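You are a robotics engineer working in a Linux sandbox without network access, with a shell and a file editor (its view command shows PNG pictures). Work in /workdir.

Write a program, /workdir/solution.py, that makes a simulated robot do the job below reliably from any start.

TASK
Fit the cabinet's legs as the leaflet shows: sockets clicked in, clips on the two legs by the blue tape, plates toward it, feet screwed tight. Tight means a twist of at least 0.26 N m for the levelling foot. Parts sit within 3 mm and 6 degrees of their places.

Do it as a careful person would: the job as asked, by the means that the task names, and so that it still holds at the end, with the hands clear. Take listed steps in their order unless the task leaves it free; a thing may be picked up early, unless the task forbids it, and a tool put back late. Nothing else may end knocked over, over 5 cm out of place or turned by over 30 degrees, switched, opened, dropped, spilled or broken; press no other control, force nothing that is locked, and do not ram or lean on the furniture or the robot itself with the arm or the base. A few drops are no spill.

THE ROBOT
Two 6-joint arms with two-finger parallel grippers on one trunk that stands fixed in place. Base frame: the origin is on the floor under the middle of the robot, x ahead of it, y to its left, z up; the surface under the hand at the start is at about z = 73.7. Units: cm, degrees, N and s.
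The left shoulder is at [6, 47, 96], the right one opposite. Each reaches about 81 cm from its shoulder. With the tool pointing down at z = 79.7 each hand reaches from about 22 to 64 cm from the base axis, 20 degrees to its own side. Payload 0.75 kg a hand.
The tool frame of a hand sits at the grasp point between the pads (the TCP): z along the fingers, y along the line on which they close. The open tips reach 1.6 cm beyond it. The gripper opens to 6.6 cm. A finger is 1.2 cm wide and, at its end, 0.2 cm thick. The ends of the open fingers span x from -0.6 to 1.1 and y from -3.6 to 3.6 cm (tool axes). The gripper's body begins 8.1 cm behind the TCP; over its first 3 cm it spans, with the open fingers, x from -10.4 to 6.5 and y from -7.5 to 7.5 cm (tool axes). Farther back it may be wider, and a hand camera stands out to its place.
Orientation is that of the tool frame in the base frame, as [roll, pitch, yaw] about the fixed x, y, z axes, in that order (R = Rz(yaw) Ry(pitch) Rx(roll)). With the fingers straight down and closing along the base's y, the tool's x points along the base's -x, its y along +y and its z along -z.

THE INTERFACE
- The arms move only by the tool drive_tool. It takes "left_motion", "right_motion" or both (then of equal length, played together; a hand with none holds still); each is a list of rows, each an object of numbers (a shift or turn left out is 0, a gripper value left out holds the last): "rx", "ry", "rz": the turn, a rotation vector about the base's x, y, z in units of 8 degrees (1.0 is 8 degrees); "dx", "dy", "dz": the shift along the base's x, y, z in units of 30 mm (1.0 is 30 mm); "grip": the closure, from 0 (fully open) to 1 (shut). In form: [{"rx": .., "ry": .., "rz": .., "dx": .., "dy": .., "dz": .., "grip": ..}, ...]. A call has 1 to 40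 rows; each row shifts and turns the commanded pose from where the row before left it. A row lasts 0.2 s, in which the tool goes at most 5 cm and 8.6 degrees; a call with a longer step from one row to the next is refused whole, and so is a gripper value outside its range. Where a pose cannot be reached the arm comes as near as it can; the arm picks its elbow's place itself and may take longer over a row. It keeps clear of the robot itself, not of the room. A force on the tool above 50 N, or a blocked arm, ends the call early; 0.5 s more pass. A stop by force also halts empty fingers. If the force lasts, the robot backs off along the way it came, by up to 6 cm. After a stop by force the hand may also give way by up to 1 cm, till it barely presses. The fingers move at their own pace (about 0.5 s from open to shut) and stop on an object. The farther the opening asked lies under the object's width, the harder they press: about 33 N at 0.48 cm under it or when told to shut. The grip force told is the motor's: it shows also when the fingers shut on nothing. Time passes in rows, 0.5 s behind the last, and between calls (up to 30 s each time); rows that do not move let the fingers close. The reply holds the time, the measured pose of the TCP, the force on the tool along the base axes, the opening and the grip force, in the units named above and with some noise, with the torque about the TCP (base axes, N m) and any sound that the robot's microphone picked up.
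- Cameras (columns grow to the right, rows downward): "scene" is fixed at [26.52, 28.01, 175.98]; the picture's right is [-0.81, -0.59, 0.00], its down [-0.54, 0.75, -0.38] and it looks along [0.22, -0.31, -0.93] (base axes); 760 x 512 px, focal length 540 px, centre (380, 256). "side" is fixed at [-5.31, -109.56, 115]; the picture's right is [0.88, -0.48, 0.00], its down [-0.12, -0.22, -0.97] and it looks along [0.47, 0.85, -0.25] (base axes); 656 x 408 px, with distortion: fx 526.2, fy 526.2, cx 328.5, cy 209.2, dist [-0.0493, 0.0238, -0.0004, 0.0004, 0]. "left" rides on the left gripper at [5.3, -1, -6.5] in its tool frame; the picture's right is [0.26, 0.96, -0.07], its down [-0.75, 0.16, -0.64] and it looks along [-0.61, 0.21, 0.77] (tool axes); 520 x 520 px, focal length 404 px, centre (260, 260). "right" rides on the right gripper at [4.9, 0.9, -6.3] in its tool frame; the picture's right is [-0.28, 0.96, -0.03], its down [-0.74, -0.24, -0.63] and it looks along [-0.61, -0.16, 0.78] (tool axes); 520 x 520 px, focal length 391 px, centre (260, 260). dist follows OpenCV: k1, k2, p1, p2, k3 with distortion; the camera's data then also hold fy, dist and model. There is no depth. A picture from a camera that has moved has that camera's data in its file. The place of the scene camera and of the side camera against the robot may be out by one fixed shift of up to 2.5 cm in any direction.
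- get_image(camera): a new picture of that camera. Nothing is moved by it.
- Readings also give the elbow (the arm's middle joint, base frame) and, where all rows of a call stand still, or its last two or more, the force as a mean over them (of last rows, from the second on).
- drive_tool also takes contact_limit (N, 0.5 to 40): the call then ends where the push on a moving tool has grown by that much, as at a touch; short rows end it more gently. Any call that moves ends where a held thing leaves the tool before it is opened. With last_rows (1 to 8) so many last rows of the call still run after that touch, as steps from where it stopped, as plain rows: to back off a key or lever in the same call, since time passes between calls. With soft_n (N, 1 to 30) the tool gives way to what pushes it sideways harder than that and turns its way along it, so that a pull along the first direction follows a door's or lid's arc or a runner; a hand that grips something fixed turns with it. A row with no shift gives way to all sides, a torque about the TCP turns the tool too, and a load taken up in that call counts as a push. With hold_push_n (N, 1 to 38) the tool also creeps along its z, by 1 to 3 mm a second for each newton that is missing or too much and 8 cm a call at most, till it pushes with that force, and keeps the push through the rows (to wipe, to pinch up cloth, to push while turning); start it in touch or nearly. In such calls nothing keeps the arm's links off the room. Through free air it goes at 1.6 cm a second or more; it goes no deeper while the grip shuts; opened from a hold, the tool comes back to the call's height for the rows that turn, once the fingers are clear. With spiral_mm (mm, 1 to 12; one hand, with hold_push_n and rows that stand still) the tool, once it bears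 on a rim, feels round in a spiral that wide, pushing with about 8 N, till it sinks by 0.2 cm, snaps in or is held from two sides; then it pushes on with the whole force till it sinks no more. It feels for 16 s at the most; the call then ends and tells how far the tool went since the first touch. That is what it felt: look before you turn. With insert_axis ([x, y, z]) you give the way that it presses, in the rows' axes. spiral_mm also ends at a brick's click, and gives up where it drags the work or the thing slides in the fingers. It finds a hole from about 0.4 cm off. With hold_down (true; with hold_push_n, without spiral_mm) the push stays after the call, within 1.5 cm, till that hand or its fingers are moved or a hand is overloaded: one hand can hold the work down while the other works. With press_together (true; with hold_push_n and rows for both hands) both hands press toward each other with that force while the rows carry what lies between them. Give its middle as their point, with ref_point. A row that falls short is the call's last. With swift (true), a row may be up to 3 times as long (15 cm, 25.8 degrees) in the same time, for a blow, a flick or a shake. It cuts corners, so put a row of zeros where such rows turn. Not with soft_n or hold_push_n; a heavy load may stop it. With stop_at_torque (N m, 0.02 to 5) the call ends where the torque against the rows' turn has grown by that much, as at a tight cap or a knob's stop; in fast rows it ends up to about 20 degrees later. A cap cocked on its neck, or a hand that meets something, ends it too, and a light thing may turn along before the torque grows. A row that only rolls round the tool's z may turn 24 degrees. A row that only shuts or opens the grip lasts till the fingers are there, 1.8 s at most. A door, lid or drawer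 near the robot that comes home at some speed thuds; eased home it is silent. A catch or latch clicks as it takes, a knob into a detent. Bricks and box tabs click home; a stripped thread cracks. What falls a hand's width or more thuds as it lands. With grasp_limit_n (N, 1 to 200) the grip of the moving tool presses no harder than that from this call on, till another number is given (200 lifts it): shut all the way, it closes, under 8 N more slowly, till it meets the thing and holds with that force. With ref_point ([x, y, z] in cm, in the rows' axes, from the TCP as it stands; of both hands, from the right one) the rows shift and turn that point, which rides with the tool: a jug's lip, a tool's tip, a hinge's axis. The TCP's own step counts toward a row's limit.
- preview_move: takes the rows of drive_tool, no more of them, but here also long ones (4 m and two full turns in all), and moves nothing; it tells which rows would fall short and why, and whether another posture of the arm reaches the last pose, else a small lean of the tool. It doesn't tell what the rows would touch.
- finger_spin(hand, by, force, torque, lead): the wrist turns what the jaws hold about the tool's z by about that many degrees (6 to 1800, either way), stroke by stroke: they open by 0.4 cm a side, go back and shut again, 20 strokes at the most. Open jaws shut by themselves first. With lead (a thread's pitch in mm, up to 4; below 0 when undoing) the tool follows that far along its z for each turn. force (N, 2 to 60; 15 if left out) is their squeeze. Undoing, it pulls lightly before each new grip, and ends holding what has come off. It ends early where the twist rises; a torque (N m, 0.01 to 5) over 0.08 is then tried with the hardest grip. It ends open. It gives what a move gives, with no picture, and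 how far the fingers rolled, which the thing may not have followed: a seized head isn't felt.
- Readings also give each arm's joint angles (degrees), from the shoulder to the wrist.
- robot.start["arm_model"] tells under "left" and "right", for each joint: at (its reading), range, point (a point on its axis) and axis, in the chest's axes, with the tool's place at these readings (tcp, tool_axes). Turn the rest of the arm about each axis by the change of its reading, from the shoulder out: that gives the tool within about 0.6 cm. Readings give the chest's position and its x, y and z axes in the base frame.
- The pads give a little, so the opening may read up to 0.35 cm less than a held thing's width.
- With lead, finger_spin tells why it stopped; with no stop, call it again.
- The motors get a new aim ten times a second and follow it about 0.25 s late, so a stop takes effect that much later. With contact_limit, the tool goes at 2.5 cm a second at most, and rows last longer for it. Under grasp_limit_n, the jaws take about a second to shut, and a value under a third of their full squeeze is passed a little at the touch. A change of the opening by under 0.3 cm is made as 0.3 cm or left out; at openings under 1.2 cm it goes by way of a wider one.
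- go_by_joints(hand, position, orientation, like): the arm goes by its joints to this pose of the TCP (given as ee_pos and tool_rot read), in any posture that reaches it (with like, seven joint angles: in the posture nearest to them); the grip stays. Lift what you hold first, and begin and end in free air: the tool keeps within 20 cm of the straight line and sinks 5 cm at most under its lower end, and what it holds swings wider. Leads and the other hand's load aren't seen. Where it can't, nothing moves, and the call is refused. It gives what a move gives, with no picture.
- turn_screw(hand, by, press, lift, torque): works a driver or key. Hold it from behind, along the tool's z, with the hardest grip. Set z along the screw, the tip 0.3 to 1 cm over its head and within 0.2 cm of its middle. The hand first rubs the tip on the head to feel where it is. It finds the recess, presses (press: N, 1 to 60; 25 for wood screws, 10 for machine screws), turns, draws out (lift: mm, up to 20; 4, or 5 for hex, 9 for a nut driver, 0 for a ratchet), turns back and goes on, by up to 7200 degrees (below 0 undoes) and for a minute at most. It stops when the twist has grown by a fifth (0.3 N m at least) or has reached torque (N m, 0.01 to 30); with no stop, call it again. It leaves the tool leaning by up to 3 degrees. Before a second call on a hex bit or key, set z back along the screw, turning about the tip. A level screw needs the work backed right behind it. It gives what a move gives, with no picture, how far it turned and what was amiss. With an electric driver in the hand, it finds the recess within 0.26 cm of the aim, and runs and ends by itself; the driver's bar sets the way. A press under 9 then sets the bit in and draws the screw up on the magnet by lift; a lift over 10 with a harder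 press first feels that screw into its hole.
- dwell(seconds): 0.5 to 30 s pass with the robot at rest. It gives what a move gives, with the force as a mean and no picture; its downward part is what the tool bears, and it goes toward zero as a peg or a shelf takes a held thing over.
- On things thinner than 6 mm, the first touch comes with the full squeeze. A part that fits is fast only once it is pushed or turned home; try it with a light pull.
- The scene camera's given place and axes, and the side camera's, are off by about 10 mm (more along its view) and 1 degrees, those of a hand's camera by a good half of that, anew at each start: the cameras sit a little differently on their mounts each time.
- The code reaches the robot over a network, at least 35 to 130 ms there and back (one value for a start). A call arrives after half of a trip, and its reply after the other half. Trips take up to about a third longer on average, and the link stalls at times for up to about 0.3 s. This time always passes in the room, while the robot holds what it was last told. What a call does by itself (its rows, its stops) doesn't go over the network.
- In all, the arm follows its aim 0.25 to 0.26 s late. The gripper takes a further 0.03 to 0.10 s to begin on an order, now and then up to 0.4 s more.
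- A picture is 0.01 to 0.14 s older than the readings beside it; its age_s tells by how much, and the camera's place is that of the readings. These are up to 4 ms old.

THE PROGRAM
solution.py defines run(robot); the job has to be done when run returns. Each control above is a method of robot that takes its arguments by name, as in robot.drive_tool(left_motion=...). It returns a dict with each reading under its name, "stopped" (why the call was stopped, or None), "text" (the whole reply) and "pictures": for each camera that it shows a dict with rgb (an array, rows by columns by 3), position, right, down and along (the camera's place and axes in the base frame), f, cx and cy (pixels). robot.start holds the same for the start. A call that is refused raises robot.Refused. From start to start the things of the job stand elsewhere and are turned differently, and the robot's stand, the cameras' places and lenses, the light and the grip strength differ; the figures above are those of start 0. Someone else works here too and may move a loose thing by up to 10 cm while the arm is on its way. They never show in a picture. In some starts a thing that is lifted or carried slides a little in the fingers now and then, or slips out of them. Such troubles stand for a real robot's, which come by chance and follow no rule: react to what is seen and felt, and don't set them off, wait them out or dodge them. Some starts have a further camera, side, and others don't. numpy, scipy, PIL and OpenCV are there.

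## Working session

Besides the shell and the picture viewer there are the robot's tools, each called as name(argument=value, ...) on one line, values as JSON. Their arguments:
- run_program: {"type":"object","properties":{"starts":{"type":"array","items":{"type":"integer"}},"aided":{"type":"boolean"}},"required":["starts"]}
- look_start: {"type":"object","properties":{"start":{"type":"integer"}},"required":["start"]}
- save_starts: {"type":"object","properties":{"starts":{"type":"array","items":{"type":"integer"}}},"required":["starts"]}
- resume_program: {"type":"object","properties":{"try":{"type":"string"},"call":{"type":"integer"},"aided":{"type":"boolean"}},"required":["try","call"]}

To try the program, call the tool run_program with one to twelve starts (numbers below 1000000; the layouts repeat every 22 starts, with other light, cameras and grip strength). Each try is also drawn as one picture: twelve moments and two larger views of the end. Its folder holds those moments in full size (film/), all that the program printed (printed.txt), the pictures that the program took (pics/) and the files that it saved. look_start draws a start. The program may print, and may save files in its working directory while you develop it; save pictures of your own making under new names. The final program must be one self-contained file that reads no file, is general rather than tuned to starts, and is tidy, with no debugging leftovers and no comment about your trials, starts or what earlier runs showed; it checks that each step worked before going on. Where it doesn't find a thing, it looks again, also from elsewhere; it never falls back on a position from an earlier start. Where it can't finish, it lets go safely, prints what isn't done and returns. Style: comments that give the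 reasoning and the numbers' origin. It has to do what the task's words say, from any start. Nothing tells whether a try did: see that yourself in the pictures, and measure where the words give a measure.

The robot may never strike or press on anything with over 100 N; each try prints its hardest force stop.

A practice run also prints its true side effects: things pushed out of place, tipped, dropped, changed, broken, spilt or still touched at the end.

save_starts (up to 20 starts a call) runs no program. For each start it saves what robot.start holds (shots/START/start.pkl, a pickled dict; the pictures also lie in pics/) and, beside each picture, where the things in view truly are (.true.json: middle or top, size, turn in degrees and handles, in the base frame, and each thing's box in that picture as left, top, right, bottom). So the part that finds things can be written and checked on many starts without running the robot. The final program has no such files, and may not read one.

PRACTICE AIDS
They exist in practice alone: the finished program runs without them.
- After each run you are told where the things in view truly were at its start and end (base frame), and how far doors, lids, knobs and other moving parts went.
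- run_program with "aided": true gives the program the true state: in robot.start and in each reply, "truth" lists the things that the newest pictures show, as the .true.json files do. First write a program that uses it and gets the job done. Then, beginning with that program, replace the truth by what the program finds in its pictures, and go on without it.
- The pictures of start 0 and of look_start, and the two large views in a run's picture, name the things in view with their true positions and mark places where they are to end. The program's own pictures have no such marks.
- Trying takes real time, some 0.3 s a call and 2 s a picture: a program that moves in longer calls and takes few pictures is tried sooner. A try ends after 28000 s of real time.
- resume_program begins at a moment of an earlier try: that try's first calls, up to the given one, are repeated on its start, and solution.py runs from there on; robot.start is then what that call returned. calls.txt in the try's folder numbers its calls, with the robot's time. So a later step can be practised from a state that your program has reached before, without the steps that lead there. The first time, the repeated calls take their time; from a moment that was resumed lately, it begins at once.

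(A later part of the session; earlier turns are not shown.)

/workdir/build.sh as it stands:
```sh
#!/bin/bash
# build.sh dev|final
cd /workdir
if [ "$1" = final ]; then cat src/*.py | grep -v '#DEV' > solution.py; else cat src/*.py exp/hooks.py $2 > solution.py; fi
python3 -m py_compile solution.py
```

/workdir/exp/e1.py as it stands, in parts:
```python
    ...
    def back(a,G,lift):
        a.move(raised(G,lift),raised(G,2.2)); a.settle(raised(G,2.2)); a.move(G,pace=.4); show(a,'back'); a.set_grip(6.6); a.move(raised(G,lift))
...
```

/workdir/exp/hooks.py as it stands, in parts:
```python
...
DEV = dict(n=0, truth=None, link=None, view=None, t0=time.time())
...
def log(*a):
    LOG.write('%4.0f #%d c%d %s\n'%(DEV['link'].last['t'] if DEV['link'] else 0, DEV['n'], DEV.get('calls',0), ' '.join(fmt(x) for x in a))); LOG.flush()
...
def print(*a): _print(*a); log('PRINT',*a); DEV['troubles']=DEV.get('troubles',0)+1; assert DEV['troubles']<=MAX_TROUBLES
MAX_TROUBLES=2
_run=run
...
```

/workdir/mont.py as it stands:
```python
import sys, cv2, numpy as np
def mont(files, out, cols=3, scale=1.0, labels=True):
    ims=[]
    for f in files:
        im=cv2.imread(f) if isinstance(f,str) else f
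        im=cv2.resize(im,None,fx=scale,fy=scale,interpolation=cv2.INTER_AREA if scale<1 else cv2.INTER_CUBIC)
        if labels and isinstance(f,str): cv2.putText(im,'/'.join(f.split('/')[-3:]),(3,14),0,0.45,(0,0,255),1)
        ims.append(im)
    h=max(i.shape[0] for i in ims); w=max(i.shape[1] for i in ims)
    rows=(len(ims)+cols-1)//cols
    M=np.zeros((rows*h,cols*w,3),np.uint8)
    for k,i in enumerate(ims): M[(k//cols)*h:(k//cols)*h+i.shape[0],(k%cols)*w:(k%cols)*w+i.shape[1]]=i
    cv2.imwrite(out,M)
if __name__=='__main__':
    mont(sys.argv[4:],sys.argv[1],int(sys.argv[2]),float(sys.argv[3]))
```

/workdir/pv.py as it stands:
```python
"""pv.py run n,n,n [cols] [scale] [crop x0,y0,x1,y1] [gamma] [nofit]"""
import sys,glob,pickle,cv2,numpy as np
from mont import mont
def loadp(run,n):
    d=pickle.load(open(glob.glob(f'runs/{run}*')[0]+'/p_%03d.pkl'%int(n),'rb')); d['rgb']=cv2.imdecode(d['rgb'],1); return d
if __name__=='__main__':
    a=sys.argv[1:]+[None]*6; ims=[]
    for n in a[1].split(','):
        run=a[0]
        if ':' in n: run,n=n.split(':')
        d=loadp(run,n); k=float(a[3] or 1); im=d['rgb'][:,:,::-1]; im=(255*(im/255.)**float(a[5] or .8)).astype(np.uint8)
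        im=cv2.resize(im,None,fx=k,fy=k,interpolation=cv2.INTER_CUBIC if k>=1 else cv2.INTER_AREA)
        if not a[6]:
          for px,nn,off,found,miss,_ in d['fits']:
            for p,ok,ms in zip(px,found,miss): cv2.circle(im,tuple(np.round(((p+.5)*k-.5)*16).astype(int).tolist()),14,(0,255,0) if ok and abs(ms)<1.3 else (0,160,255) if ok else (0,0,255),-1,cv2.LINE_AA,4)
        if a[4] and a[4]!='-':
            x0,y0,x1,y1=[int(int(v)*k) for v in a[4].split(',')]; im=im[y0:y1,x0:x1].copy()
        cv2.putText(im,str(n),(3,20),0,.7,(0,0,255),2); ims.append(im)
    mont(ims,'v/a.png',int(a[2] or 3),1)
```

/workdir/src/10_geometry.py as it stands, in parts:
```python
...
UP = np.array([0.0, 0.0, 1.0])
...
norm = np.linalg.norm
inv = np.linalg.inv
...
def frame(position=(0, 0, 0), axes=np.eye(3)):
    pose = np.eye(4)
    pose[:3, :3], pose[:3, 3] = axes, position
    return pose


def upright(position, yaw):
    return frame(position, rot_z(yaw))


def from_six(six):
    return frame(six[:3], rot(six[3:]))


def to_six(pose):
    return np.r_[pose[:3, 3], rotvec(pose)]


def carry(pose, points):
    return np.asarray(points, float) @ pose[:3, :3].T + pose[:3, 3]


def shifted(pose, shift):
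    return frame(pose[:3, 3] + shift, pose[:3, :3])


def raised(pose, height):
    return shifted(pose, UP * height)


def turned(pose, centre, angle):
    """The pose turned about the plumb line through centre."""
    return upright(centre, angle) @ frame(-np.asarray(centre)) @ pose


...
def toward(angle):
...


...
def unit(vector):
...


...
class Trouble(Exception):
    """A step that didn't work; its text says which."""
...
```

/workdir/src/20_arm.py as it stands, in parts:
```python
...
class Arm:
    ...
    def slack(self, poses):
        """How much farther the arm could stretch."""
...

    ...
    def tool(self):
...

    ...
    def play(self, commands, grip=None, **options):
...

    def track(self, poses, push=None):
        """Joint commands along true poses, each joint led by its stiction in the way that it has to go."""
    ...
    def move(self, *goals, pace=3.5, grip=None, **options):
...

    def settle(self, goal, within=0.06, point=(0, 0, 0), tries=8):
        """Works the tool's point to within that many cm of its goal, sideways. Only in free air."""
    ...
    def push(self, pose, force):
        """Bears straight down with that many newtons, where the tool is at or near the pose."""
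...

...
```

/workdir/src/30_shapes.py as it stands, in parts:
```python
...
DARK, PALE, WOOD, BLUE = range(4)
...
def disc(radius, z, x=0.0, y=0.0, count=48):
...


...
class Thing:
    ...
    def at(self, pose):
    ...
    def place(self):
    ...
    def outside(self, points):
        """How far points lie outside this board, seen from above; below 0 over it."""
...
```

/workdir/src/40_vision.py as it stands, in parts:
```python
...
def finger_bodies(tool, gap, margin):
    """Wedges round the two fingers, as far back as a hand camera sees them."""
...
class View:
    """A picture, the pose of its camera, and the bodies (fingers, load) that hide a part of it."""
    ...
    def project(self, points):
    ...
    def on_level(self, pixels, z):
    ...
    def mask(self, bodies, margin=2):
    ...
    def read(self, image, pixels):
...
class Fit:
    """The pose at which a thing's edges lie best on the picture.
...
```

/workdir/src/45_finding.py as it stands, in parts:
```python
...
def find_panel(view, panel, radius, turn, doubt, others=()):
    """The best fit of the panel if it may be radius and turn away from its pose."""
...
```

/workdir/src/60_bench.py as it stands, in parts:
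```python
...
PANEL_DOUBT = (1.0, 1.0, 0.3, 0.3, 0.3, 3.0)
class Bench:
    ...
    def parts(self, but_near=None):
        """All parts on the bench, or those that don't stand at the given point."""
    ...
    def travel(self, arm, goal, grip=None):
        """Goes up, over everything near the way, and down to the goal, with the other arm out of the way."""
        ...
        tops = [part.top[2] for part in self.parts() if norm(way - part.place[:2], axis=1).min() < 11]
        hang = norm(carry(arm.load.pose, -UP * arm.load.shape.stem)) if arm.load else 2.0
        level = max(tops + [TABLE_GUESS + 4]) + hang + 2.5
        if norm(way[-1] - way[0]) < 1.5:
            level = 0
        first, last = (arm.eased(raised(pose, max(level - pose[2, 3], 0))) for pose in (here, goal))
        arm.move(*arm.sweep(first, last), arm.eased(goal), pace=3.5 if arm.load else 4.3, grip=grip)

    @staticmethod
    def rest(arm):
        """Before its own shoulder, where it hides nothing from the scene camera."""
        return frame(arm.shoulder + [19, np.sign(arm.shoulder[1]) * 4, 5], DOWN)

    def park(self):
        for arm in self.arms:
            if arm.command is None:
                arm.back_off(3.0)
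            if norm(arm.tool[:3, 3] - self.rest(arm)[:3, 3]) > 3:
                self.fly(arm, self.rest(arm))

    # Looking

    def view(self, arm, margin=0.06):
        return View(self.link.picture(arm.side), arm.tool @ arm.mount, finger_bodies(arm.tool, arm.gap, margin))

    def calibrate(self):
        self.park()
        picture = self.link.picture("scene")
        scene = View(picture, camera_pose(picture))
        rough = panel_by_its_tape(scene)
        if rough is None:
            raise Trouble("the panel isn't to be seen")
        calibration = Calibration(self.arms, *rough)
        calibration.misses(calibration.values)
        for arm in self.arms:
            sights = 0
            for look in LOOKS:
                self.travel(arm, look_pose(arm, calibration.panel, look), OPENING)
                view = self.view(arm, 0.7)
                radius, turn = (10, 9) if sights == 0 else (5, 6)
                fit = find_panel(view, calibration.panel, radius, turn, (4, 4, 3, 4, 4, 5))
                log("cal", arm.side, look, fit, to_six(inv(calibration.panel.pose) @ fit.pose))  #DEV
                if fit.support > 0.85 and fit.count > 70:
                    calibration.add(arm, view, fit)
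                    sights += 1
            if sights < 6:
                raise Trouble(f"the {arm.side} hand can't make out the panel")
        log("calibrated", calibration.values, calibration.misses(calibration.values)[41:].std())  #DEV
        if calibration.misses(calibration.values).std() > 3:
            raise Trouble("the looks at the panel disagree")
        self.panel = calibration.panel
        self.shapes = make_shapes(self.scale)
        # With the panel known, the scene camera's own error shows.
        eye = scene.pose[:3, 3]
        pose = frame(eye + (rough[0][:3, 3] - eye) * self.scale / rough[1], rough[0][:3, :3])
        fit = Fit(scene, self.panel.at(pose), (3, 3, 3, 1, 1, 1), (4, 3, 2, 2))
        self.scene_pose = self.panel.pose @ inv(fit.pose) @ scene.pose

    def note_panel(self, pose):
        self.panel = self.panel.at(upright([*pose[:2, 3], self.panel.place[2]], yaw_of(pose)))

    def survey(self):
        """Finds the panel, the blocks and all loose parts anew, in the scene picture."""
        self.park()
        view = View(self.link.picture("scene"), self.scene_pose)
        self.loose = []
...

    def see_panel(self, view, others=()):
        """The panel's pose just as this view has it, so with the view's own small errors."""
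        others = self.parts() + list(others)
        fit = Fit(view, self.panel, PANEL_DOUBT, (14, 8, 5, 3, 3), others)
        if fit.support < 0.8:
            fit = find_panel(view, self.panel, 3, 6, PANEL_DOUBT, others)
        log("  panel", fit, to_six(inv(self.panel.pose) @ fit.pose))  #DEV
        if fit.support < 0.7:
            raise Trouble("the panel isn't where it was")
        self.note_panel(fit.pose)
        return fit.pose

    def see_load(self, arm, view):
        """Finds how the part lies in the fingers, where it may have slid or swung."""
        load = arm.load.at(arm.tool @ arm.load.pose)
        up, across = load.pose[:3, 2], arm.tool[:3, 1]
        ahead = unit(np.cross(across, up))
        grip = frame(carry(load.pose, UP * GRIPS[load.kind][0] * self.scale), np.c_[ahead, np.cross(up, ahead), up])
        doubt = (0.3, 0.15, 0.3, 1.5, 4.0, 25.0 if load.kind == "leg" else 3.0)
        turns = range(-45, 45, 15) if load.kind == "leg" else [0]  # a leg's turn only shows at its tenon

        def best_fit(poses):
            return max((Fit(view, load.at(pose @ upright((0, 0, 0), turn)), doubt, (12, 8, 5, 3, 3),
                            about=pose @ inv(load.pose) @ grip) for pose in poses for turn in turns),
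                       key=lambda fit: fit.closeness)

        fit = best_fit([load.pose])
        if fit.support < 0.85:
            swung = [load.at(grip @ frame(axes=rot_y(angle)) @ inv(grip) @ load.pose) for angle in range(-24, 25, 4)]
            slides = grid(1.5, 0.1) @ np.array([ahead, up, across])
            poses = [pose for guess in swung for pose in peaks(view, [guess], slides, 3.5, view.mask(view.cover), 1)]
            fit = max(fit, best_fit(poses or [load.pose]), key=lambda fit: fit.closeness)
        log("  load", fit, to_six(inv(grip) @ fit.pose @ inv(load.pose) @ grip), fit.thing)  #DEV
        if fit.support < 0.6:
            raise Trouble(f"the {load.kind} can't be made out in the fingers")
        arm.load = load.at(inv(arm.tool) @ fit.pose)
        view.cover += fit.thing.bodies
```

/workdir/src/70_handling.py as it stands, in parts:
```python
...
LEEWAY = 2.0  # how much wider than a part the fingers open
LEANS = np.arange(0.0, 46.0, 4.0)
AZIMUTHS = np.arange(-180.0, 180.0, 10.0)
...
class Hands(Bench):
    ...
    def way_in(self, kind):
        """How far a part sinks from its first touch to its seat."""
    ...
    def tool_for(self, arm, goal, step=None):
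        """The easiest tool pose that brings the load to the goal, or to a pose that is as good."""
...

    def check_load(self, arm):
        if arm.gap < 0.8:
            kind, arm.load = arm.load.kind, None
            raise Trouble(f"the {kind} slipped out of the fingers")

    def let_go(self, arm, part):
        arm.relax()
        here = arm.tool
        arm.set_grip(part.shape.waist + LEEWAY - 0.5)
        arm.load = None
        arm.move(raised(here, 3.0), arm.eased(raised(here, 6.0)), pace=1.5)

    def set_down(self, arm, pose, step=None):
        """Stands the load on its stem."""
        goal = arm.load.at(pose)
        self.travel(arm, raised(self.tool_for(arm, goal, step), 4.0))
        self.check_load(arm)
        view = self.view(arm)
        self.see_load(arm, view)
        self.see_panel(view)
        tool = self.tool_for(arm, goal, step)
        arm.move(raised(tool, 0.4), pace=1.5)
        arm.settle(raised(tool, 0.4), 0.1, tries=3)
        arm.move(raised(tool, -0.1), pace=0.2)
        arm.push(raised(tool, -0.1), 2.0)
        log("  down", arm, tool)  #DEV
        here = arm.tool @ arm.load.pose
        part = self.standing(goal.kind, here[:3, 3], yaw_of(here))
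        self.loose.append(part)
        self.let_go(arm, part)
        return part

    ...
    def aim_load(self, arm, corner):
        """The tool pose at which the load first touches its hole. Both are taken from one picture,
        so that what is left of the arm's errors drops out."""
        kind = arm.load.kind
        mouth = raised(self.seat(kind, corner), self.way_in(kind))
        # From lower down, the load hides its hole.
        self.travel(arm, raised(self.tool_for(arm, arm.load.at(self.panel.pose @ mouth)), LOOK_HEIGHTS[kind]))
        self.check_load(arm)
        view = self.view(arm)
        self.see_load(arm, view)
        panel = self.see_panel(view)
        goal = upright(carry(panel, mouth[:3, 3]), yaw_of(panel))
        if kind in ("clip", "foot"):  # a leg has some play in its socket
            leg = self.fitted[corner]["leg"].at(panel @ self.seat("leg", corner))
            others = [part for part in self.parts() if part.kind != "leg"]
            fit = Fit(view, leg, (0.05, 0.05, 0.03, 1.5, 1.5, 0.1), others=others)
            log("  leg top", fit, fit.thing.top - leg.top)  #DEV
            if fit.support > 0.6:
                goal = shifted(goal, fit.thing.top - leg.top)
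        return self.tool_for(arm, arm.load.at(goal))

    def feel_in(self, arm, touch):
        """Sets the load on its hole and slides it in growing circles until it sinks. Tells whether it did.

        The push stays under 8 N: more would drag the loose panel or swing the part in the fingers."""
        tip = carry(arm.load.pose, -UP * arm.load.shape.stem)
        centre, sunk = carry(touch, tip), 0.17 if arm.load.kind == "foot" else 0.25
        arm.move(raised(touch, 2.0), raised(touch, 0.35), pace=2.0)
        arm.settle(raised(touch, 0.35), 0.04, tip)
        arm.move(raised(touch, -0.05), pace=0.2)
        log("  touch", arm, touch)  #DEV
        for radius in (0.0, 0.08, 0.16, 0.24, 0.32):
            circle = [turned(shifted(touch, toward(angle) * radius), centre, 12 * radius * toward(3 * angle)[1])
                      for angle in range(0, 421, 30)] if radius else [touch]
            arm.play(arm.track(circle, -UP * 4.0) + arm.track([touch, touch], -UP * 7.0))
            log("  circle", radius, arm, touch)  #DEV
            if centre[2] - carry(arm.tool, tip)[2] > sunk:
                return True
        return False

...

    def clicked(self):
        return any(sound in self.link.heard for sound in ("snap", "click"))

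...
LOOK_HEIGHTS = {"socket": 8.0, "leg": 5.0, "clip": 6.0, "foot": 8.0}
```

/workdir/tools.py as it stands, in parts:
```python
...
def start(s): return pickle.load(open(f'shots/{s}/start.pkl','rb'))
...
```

View /workdir/v/a.png

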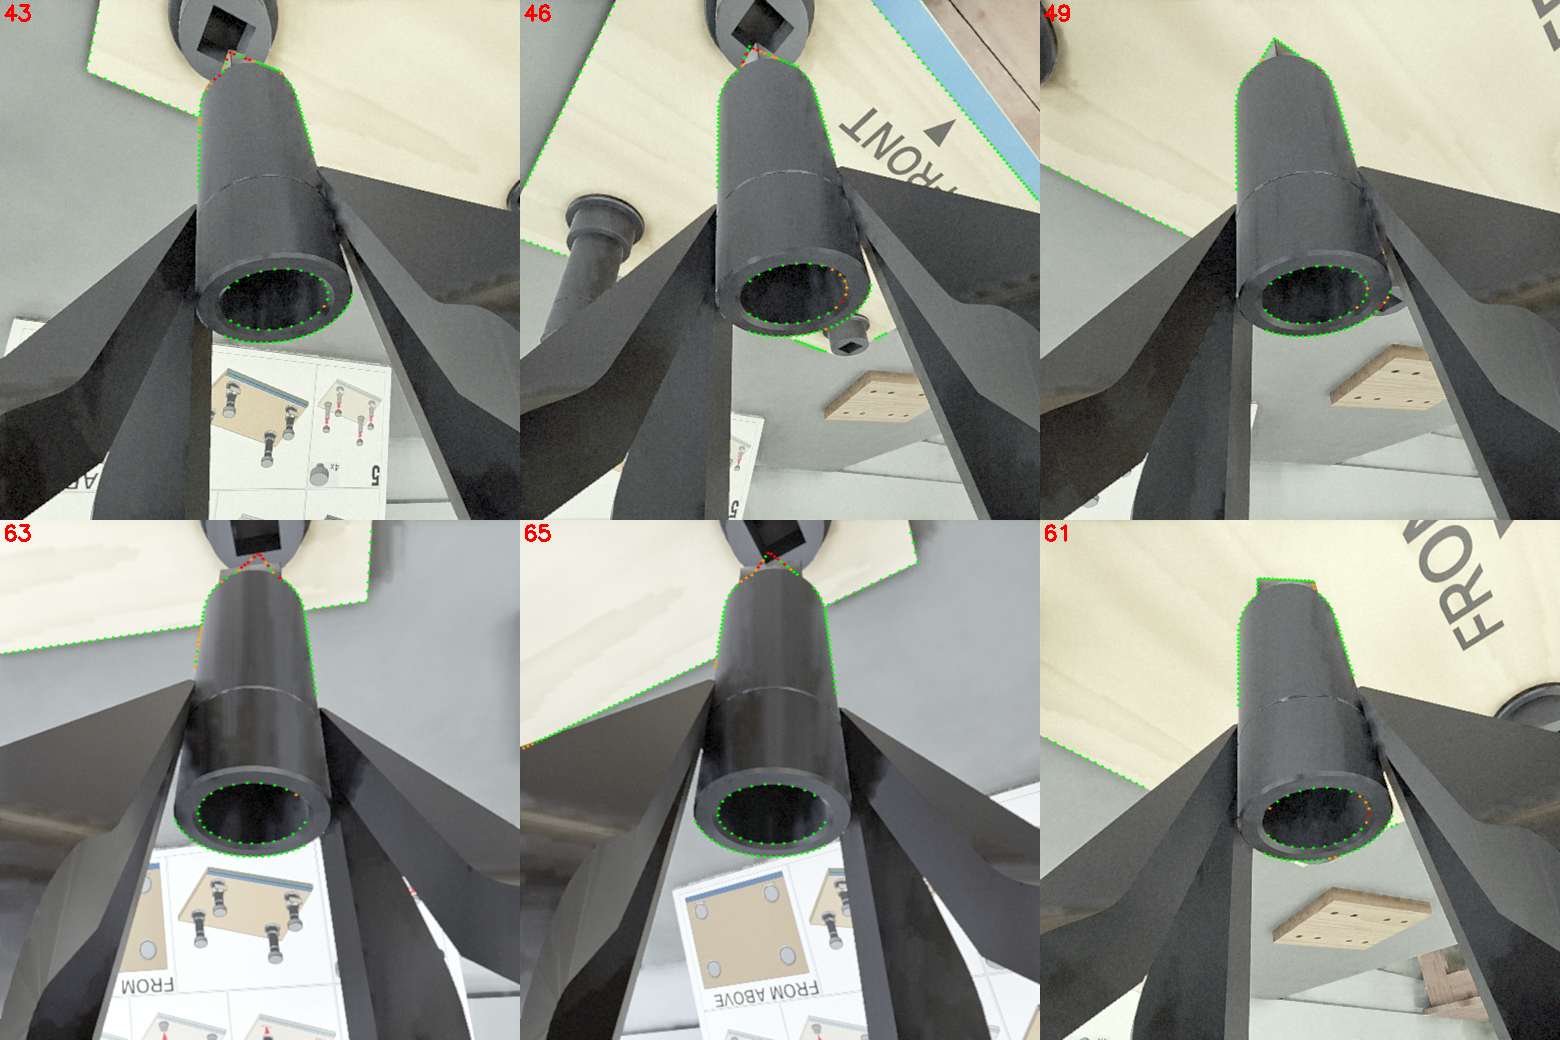

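```bash
cd /workdir && cat > lg.sh <<'EOF'
#!/bin/bash
# lg.sh run from_pattern count
f=$(ls -d runs/$1* | head -1)/log.txt
grep -A${3:-30} -m1 -- "$2" $f | grep -v '  block \|survey' | sed 's/ goal az.*ln [0-9]*//; s/ sl [0-9.-]*//' | cut -c1-${4:-150}
EOF
chmod +x lg.sh; ./lg.sh 014_start3 "front left clip 0" 40; grep 'circle\|== \|snap\|slid' runs/014_start3/log.txt | sed 's/ [lr]\[.*off/ /; s/ goal az.*ln [0-9]*//' | awk '{$1="";$3="";print}' | head -36 | tr '\n' ';'; tail -1 runs/014_start3/log.txt
```

```text
 997 #74 c648 == front left clip 0
 999 #75 c650   look [-0.09 0.10 0.20] clip[42.89 38.77 75.01] y-156 t1.2 (err[0.53 0.21 0.15] y0 T0)
 999 #75 c650   grasp l[42.78 38.62 81.37] az -60 ln 0 Fz 3 Tz 0.15 gap 6.60 off[-0.11 -0.13 4.29]
1011 #76 c658   load sup 0.86/234 [0.01 0.00 -0.02 -0.69 -0.84 -0.17] clip[39.74 21.43 91.70] y-106 t0.8 (err[0.46 0.14 0.13] y0 T1)
1011 #76 c658   panel sup 1.00/23 [-0.02 -0.07 -0.01 0.00 0.01 -0.03]
1011 #76 c658   leg top sup 0.00/3 [0.00 0.00 0.00]
1015 #76 c661   touch l[40.01 21.52 88.20] az -10 ln 1 Fz 4 Tz -0.07 gap 3.72 off[0.09 0.03 0.04]
1016 #76 c662   circle 0.00 l[39.89 21.54 87.77] az -10 ln 0 Fz 4 Tz 0.06 gap 3.72 off[-0.04 0.06 -0.39]
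1019 #76 c664   press 6 l[40.07 21.02 87.70] az -10 ln 0 Fz 7 Tz -0.06 gap 3.72 off[0.15 -0.47 6.50] 
1020 #76 c665   press 12 l[39.98 21.07 87.13] az -10 ln 1 Fz 6 Tz -0.05 gap 3.72 off[0.06 -0.42 5.93] 
1021 #76 c666   press 18 l[39.90 21.10 86.72] az -10 ln 0 Fz 10 Tz -0.13 gap 3.72 off[-0.02 -0.38 5.51] 
1022 #76 c667   press 24 l[39.83 21.18 86.28] az -9 ln 0 Fz 15 Tz -0.03 gap 3.72 off[-0.09 -0.31 5.08] 
1023 #76 c668   press 30 l[39.77 21.17 85.94] az -9 ln 0 Fz 20 Tz 0.16 gap 3.72 off[-0.15 -0.31 4.74] 
1024 #76 c669   press 36 l[38.67 22.01 83.07] az -10 ln 4 Fz 4 Tz 0.01 gap 3.72 off[-1.25 0.53 1.87] 
1024 #76 c669 PRINT front left clip: the clip doesn't go home
1024 #76 c669 real 1368.59 cpu 45.44
 #0  == calibrating 0; #21  == looking round 0; #22  == front left socket 0; #24  circle 0.00 [0.02 0.08 -0.11]; #24  circle 0.08 [0.05 0.07 -0.32]; #24  press 18 [0.16 0.04 0.03] heard: snap; #25  == front right socket 0; #29  circle 0.00 [0.00 -0.07 -0.22]; #29  circle 0.08 [-0.07 -0.14 -0.46]; #29  press 12 [0.04 -0.01 0.06] heard: snap; #29  press 18 [0.06 -0.02 0.06] heard: snap; #30  == drawing the panel near 0; #31  slide [54.49 11.28 76.47 0.00 0.00 -82.32] [44.49 7.28 76.47 -0.00 -0.00 -106.32] 58.66; #33  slid [-0.22 0.17 0.00 0.00 0.00 0.18] l[40.17 21.88 78.91] az -24 ln 0 sl 16.7 Fz -2 Tz 0.05 gap 3.70 r[33.22 -2.23 79.40] az -4 ln 13 sl 8.8 Fz 0 Tz 0.16 gap 3.70; #33  == back left socket 0; #35  circle 0.00 [-0.13 0.09 -0.43]; #35  press 6 [-0.17 0.10 0.03] heard: snap; #35  press 12 [-0.18 0.12 0.03] heard: snap; #35  press 18 [-0.17 0.13 0.03] heard: snap; #36  == back right socket 0; #40  circle 0.00 [-0.06 -0.07 -0.24]; #40  circle 0.08 [-0.05 -0.09 -0.40]; #40  press 24 [0.08 -0.01 0.05] heard: snap; #41  == back right leg 0; #43  circle 0.00 [0.00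 -0.05 -0.23]; #43  circle 0.08 [-0.02 -0.05 -0.51]; #44  == front right leg 0; #46  circle 0.00 [-0.06 -0.02 -0.09]; #46  circle 0.08 [0.00 0.05 -0.15]; #46  circle 0.16 [-0.04 -0.12 -0.17]; #46  circle 0.24 [-0.03 -0.11 -0.20]; #46  circle 0.32 [-0.01 -0.04 -0.19]; #47  circle 0.00 [-0.00 -0.10 -0.19]; #47  circle 0.08 [-0.00 -0.05 -0.25]; #47  circle 0.16 [-0.04 -0.15 -0.63]; #48  == back left leg 0;1024 #76 c669 real 1368.59 cpu 45.44
```

```bash
cd /workdir && python3 pv.py 014_start3 74,75,76 3 1 - .8 && python3 - <<'EOF'
import cv2,glob
from mont import mont
print(sorted(glob.glob('/workdir/runs/014_start3/film/*')))
im=cv2.imread('/workdir/runs/014_start3/film.png')[600:]
mont([cv2.imread('/workdir/v/a.png'),im],'/workdir/v/a.png',1,1)
from pv import loadp
for t in loadp('014_start3',76)['truth']: print({k:v for k,v in t.items() if k not in('boxes','box')})
EOF
```

```text
['/workdir/runs/014_start3/film/00_0s.png', '/workdir/runs/014_start3/film/01_34s.png', '/workdir/runs/014_start3/film/02_89s.png', '/workdir/runs/014_start3/film/03_119s.png', '/workdir/runs/014_start3/film/04_190s.png', '/workdir/runs/014_start3/film/05_250s.png', '/workdir/runs/014_start3/film/06_383s.png', '/workdir/runs/014_start3/film/07_524s.png', '/workdir/runs/014_start3/film/08_633s.png', '/workdir/runs/014_start3/film/09_744s.png', '/workdir/runs/014_start3/film/10_891s.png', '/workdir/runs/014_start3/film/11_1024s.png']
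{'name': 'cabinet floor panel', 'centre': [43.9, 7.1, 75.7], 'size': [35.1, 26.8, 1.7], 'yaw': -106.0, 'tilt': 0, 'foot_top_z': [74.9, 76.5]}
{'name': 'cabinet leg', 'centre': [48.5, -7.1, 81.6], 'size': [3.0, 3.0, 8.6], 'yaw': 74.0, 'tilt': 0, 'foot_top_z': [77.4, 85.9]}
{'name': 'kick board clip', 'centre': [42.5, 54.6, 75.7], 'size': [4.1, 4.6, 1.7], 'yaw': -74.0, 'tilt': 0, 'foot_top_z': [74.9, 76.5]}
{'name': 'cabinet leg', 'centre': [32.5, -2.6, 81.7], 'size': [3.0, 3.0, 8.6], 'yaw': -16.0, 'tilt': 0, 'foot_top_z': [77.4, 86.0]}
{'name': 'kick board clip', 'centre': [38.9, 21.4, 92.4], 'size': [4.1, 4.6, 1.7], 'yaw': -106.0, 'tilt': 1, 'foot_top_z': [91.5, 93.3]}
{'name': 'cabinet leg', 'centre': [39.3, 21.4, 81.6], 'size': [3.0, 3.0, 8.6], 'yaw': -106.0, 'tilt': 0, 'foot_top_z': [77.4, 85.9]}
{'name': 'cabinet leg', 'centre': [55.2, 16.9, 81.6], 'size': [3.0, 3.0, 8.6], 'yaw': -15.0, 'tilt': 0, 'foot_top_z': [77.4, 85.9]}
{'name': 'leg socket', 'centre': [48.5, -7.1, 77.2], 'size': [5.0, 5.0, 3.6], 'yaw': -106.0, 'tilt': 0, 'foot_top_z': [75.4, 79.0]}
{'name': 'levelling foot', 'centre': [40.8, -24.1, 76.8], 'size': [4.4, 4.4, 3.1], 'yaw': -146.0, 'tilt': 0, 'foot_top_z': [75.2, 78.4]}
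{'name': 'leg socket', 'centre': [39.2, 21.4, 77.2], 'size': [5.0, 5.0, 3.6], 'yaw': -106.0, 'tilt': 0, 'foot_top_z': [75.4, 79.0]}
{'name': 'levelling foot', 'centre': [48.1, -26.3, 76.8], 'size': [4.4, 4.4, 3.1], 'yaw': -30.0, 'tilt': 0, 'foot_top_z': [75.2, 78.4]}
{'name': 'leg socket', 'centre': [55.2, 16.9, 77.2], 'size': [5.0, 5.0, 3.6], 'yaw': -106.0, 'tilt': 0, 'foot_top_z': [75.4, 79.0]}
{'name': 'levelling foot', 'centre': [55.5, -28.5, 76.8], 'size': [4.4, 4.4, 3.1], 'yaw': -94.0, 'tilt': 0, 'foot_top_z': [75.2, 78.4]}
{'name': 'leg socket', 'centre': [32.5, -2.6, 77.3], 'size': [5.0, 5.0, 3.6], 'yaw': -106.0, 'tilt': 0, 'foot_top_z': [75.4, 79.1]}
{'name': 'levelling foot', 'centre': [62.8, -30.7, 76.8], 'size': [4.4, 4.4, 3.1], 'yaw': -153.0, 'tilt': 0, 'foot_top_z': [75.2, 78.4]}
{'name': 'socket block', 'centre': [60.4, 45.6, 75.7], 'size': [15.7, 14.8, 1.7], 'yaw': -67.0, 'tilt': 0, 'foot_top_z': [74.9, 76.5]}
```

View /workdir/v/a.png

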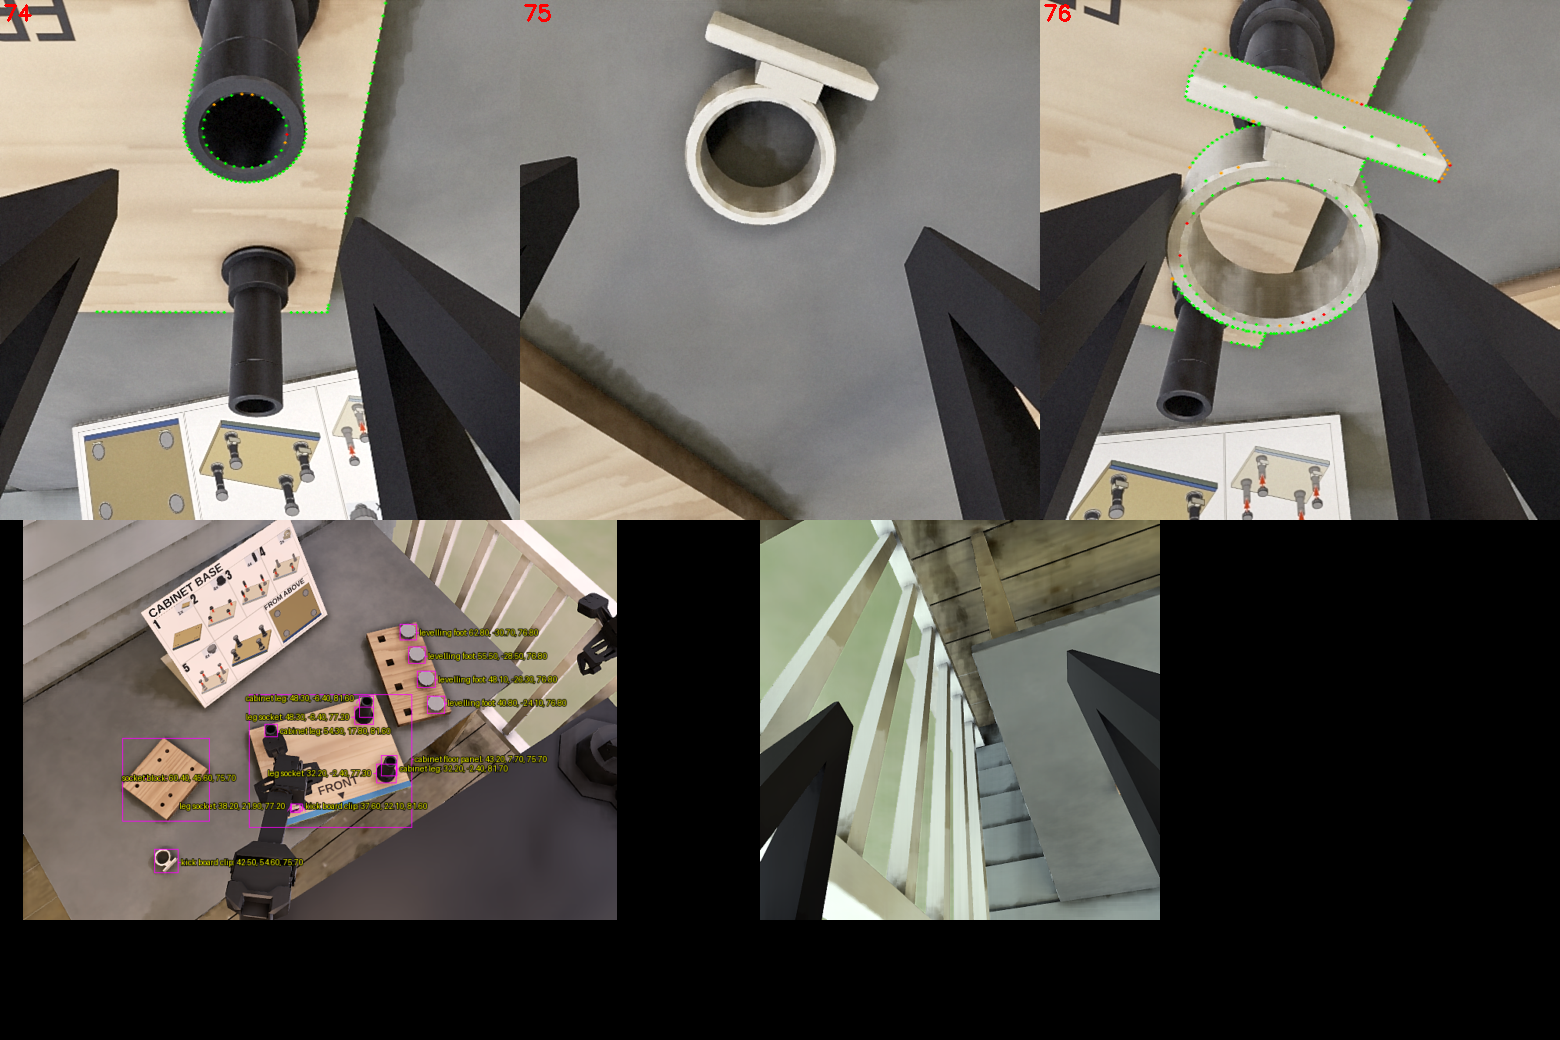

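```bash
cd /workdir && cat > ed.py <<'EOF'
def sub(f,a,b):
    import glob
    f=glob.glob(f'/workdir/src/{f}*')[0] if f[0].isdigit() else f; s=open(f).read(); assert s.count(a)==1,(f,s.count(a),a[:60]); open(f,'w').write(s.replace(a,b))
def span(f,a,z,b):
    """replace from a up to (not including) z"""
    import glob
    f=glob.glob(f'/workdir/src/{f}*')[0] if f[0].isdigit() else f; s=open(f).read(); assert s.count(a)==1,(f,s.count(a),a[:60]); i=s.index(a); j=s.index(z,i+1) if z else len(s); open(f,'w').write(s[:i]+b+s[j:])
EOF
python3 - <<'EOF'
from ed import *
span('60','    def see_panel(','    def see_load(','''    def see_panel(self, view, others=()):
        """The panel's pose just as this view has it, so with the view's own small errors."""
        others = self.parts() + list(others)
        fit = Fit(view, self.panel, PANEL_DOUBT, (14, 8, 5, 3, 3), others)
        if fit.support < 0.8 and fit.count >= 12:
            fit = find_panel(view, self.panel, 3, 6, PANEL_DOUBT, others)
        log("  panel", fit, to_six(inv(self.panel.pose) @ fit.pose))  #DEV
        if fit.support < 0.7 and fit.count >= 12:
            raise Trouble("the panel isn't where it was")
        # From near by, little of its edge shows; but the sockets on it tell as much.
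        pose, weight, pull = fit.pose, fit.weight + np.diag(1 / np.square(PANEL_DOUBT)), np.zeros(6)
        for stack in self.fitted.values():
            if "socket" in stack:
                socket = stack["socket"].at(pose @ stack["socket"].pose)
                rest = [other for other in others if other.kind != "socket" or norm(other.place - socket.place) > 4]
                fit = Fit(view, socket, PANEL_DOUBT, (14, 8, 5, 3, 3), rest, about=pose)
                if fit.support > 0.75:
                    weight = weight + fit.weight
                    pull += fit.weight @ to_six(inv(pose) @ fit.pose @ inv(stack["socket"].pose))
        pose = pose @ from_six(np.linalg.solve(weight, pull))
        log("  fused", np.linalg.solve(weight, pull), self.panel.at(pose))  #DEV
        self.note_panel(pose)
        return pose

    def look_with_load(self, arm, tool, target):
        """Goes near the tool pose, to where the load doesn't hide the target, and sees the load and the panel.

        A dark load shows well only with the bare panel behind it."""
        view, best = View(self.link.robot.start["pictures"][arm.side], tool), (-np.inf, None)
        bodies = [body for part in self.parts() for body in part.bodies]
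        ahead = unit(np.cross(tool[:3, 1], UP))
        for forward, sideways, height in itertools.product((-6, -3, 0, 3), (-8, -5.5, -3, 0, 3, 5.5, 8), (3, 6, 9)):
            pose = shifted(tool, ahead * forward + tool[:3, 1] * sideways + UP * height)
            load = arm.load.at(pose @ arm.load.pose)
            view.pose = pose @ arm.mount
            hidden = view.mask(finger_bodies(pose, arm.gap, 0.1) + load.bodies, 6)
            worth = -view.read(hidden, view.project(target + disc(2.4, 0))).mean()
            if load.shape.tint == DARK:
                pixels = view.project(carry(load.pose, disc(2.0, -load.shape.stem)))
                off_panel = self.panel.outside(view.on_level(pixels, self.panel.place[2])) > 0
                worth -= 2 * np.mean(off_panel | view.read(view.mask(bodies), pixels))
            worth -= 0.03 * norm([forward, sideways, height]) + max(1 - arm.slack(pose), 0)
            best = max(best, (worth, pose), key=lambda pair: pair[0])
        self.travel(arm, best[1])
        self.check_load(arm)
        view = self.view(arm)
        self.see_load(arm, view)
        return view, self.see_panel(view)

    @staticmethod
    def check_load(arm):
        if arm.gap < 0.8:
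            kind, arm.load = arm.load.kind, None
            raise Trouble(f"the {kind} slipped out of the fingers")

''')
span('70','    def check_load(','    def let_go(','')
span('70','''        self.travel(arm, raised(self.tool_for(arm, goal, step), 4.0))''','''        tool = self.tool_for(arm, goal, step)''','''        self.look_with_load(arm, self.tool_for(arm, goal, step), goal.place - UP * goal.shape.stem)
''')
sub('70','arm.move(raised(tool, 0.4), pace=1.5)','arm.move(raised(tool, 2.0), raised(tool, 0.4), pace=2.0)')
span('70','''        # From lower down, the load hides its hole.''','''        goal = upright(carry(panel, mouth''','''        goal = arm.load.at(self.panel.pose @ mouth)
        view, panel = self.look_with_load(arm, self.tool_for(arm, goal), goal.place - UP * goal.shape.stem)
''')
span('70','    def feel_in(','    def clicked(','''    @staticmethod
    def sunk_by(arm, touch):
        """How far the load has gone down since the tool had the pose of the first touch."""
        return (carry(touch, arm.load.place) - carry(arm.tool, arm.load.place))[2]

    @staticmethod
    def wiggle(arm, pose, radius, twist, force):
        """Bears down while the load goes once round a small circle and twists to and fro."""
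        centre = carry(pose, arm.load.place)
        circle = [turned(shifted(pose, toward(angle) * radius), centre, twist * toward(3 * angle)[1])
                  for angle in range(0, 421, 30)]
        arm.play(arm.track(circle + [pose], -UP * force))

    def feel_in(self, arm, touch):
        """Sets the load on its hole and slides it in growing circles until it sinks. Tells whether it did.

        It slides under 4 N: more would drag the loose panel or swing the part in the fingers."""
        force, depth = ENTRY[arm.load.kind]
        arm.move(raised(touch, 2.0), raised(touch, 0.35), pace=2.0)
        arm.settle(raised(touch, 0.35), 0.05, carry(arm.load.pose, -UP * arm.load.shape.stem))
        arm.move(raised(touch, -0.05), pace=0.2)
        log("  touch", arm, touch)  #DEV
        for radius in (0.0, 0.08, 0.16, 0.24, 0.32):
            if radius:
                self.wiggle(arm, touch, radius, 14 * radius, 4.0)
            arm.push(touch, force)
            log("  circle", radius, arm, touch)  #DEV
            if self.sunk_by(arm, touch) > depth:
                return True
        return False

    def press_home(self, arm, touch):
        """Pushes the entered load down to its seat; sockets and clips until they click."""
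        kind, way, force = arm.load.kind, self.way_in(arm.load.kind), 3.0
        # A part that binds would throw the soft arm sideways, so the aim is never far ahead of it.
        while kind != "socket" and force < 16 and (before := self.sunk_by(arm, touch)) < way - 0.4:
            arm.move(raised(touch, -before - (0.4 if before < 3.5 else 0.7)), pace=0.5)
            if self.sunk_by(arm, touch) < before + 0.15:
                force += 1.5
                self.wiggle(arm, raised(touch, -before - 0.1), 0.1, 6.0 if kind == "clip" else 2.0, force)
            log("  down", force, arm, touch)  #DEV
        for force in (6, 12, 18, 24, 30, 36, 42):  # push fits take up to 32 N, the joints' friction some more
            arm.push(frame(arm.tool[:3, 3] - UP * 0.05, touch[:3, :3]), force)
            home = self.sunk_by(arm, touch) > way - 0.25
            log("  press", force, arm, raised(touch, -way), self.link.heard)  #DEV
            if force >= 18 and home if kind == "leg" else self.clicked():
                return True
        return False

''')
span('70','''

LOOK_HEIGHTS''',None,'\n\n')
sub('70','LEANS = np.arange','''# The push (N) that tries whether a part has found its hole, and how far it then sinks at least;
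# on the rim it reads 0.25 at most. The socket's pegs are tight, and the foot soon meets its thread.
ENTRY = {"socket": (16.0, 0.35), "leg": (9.0, 0.38), "clip": (8.0, 0.35), "foot": (7.0, 0.2)}
LEANS = np.arange''')
EOF
sed -i 's/^MAX_TROUBLES=2/MAX_TROUBLES=3/' exp/hooks.py; ./build.sh dev
```

```text
(no output)
```

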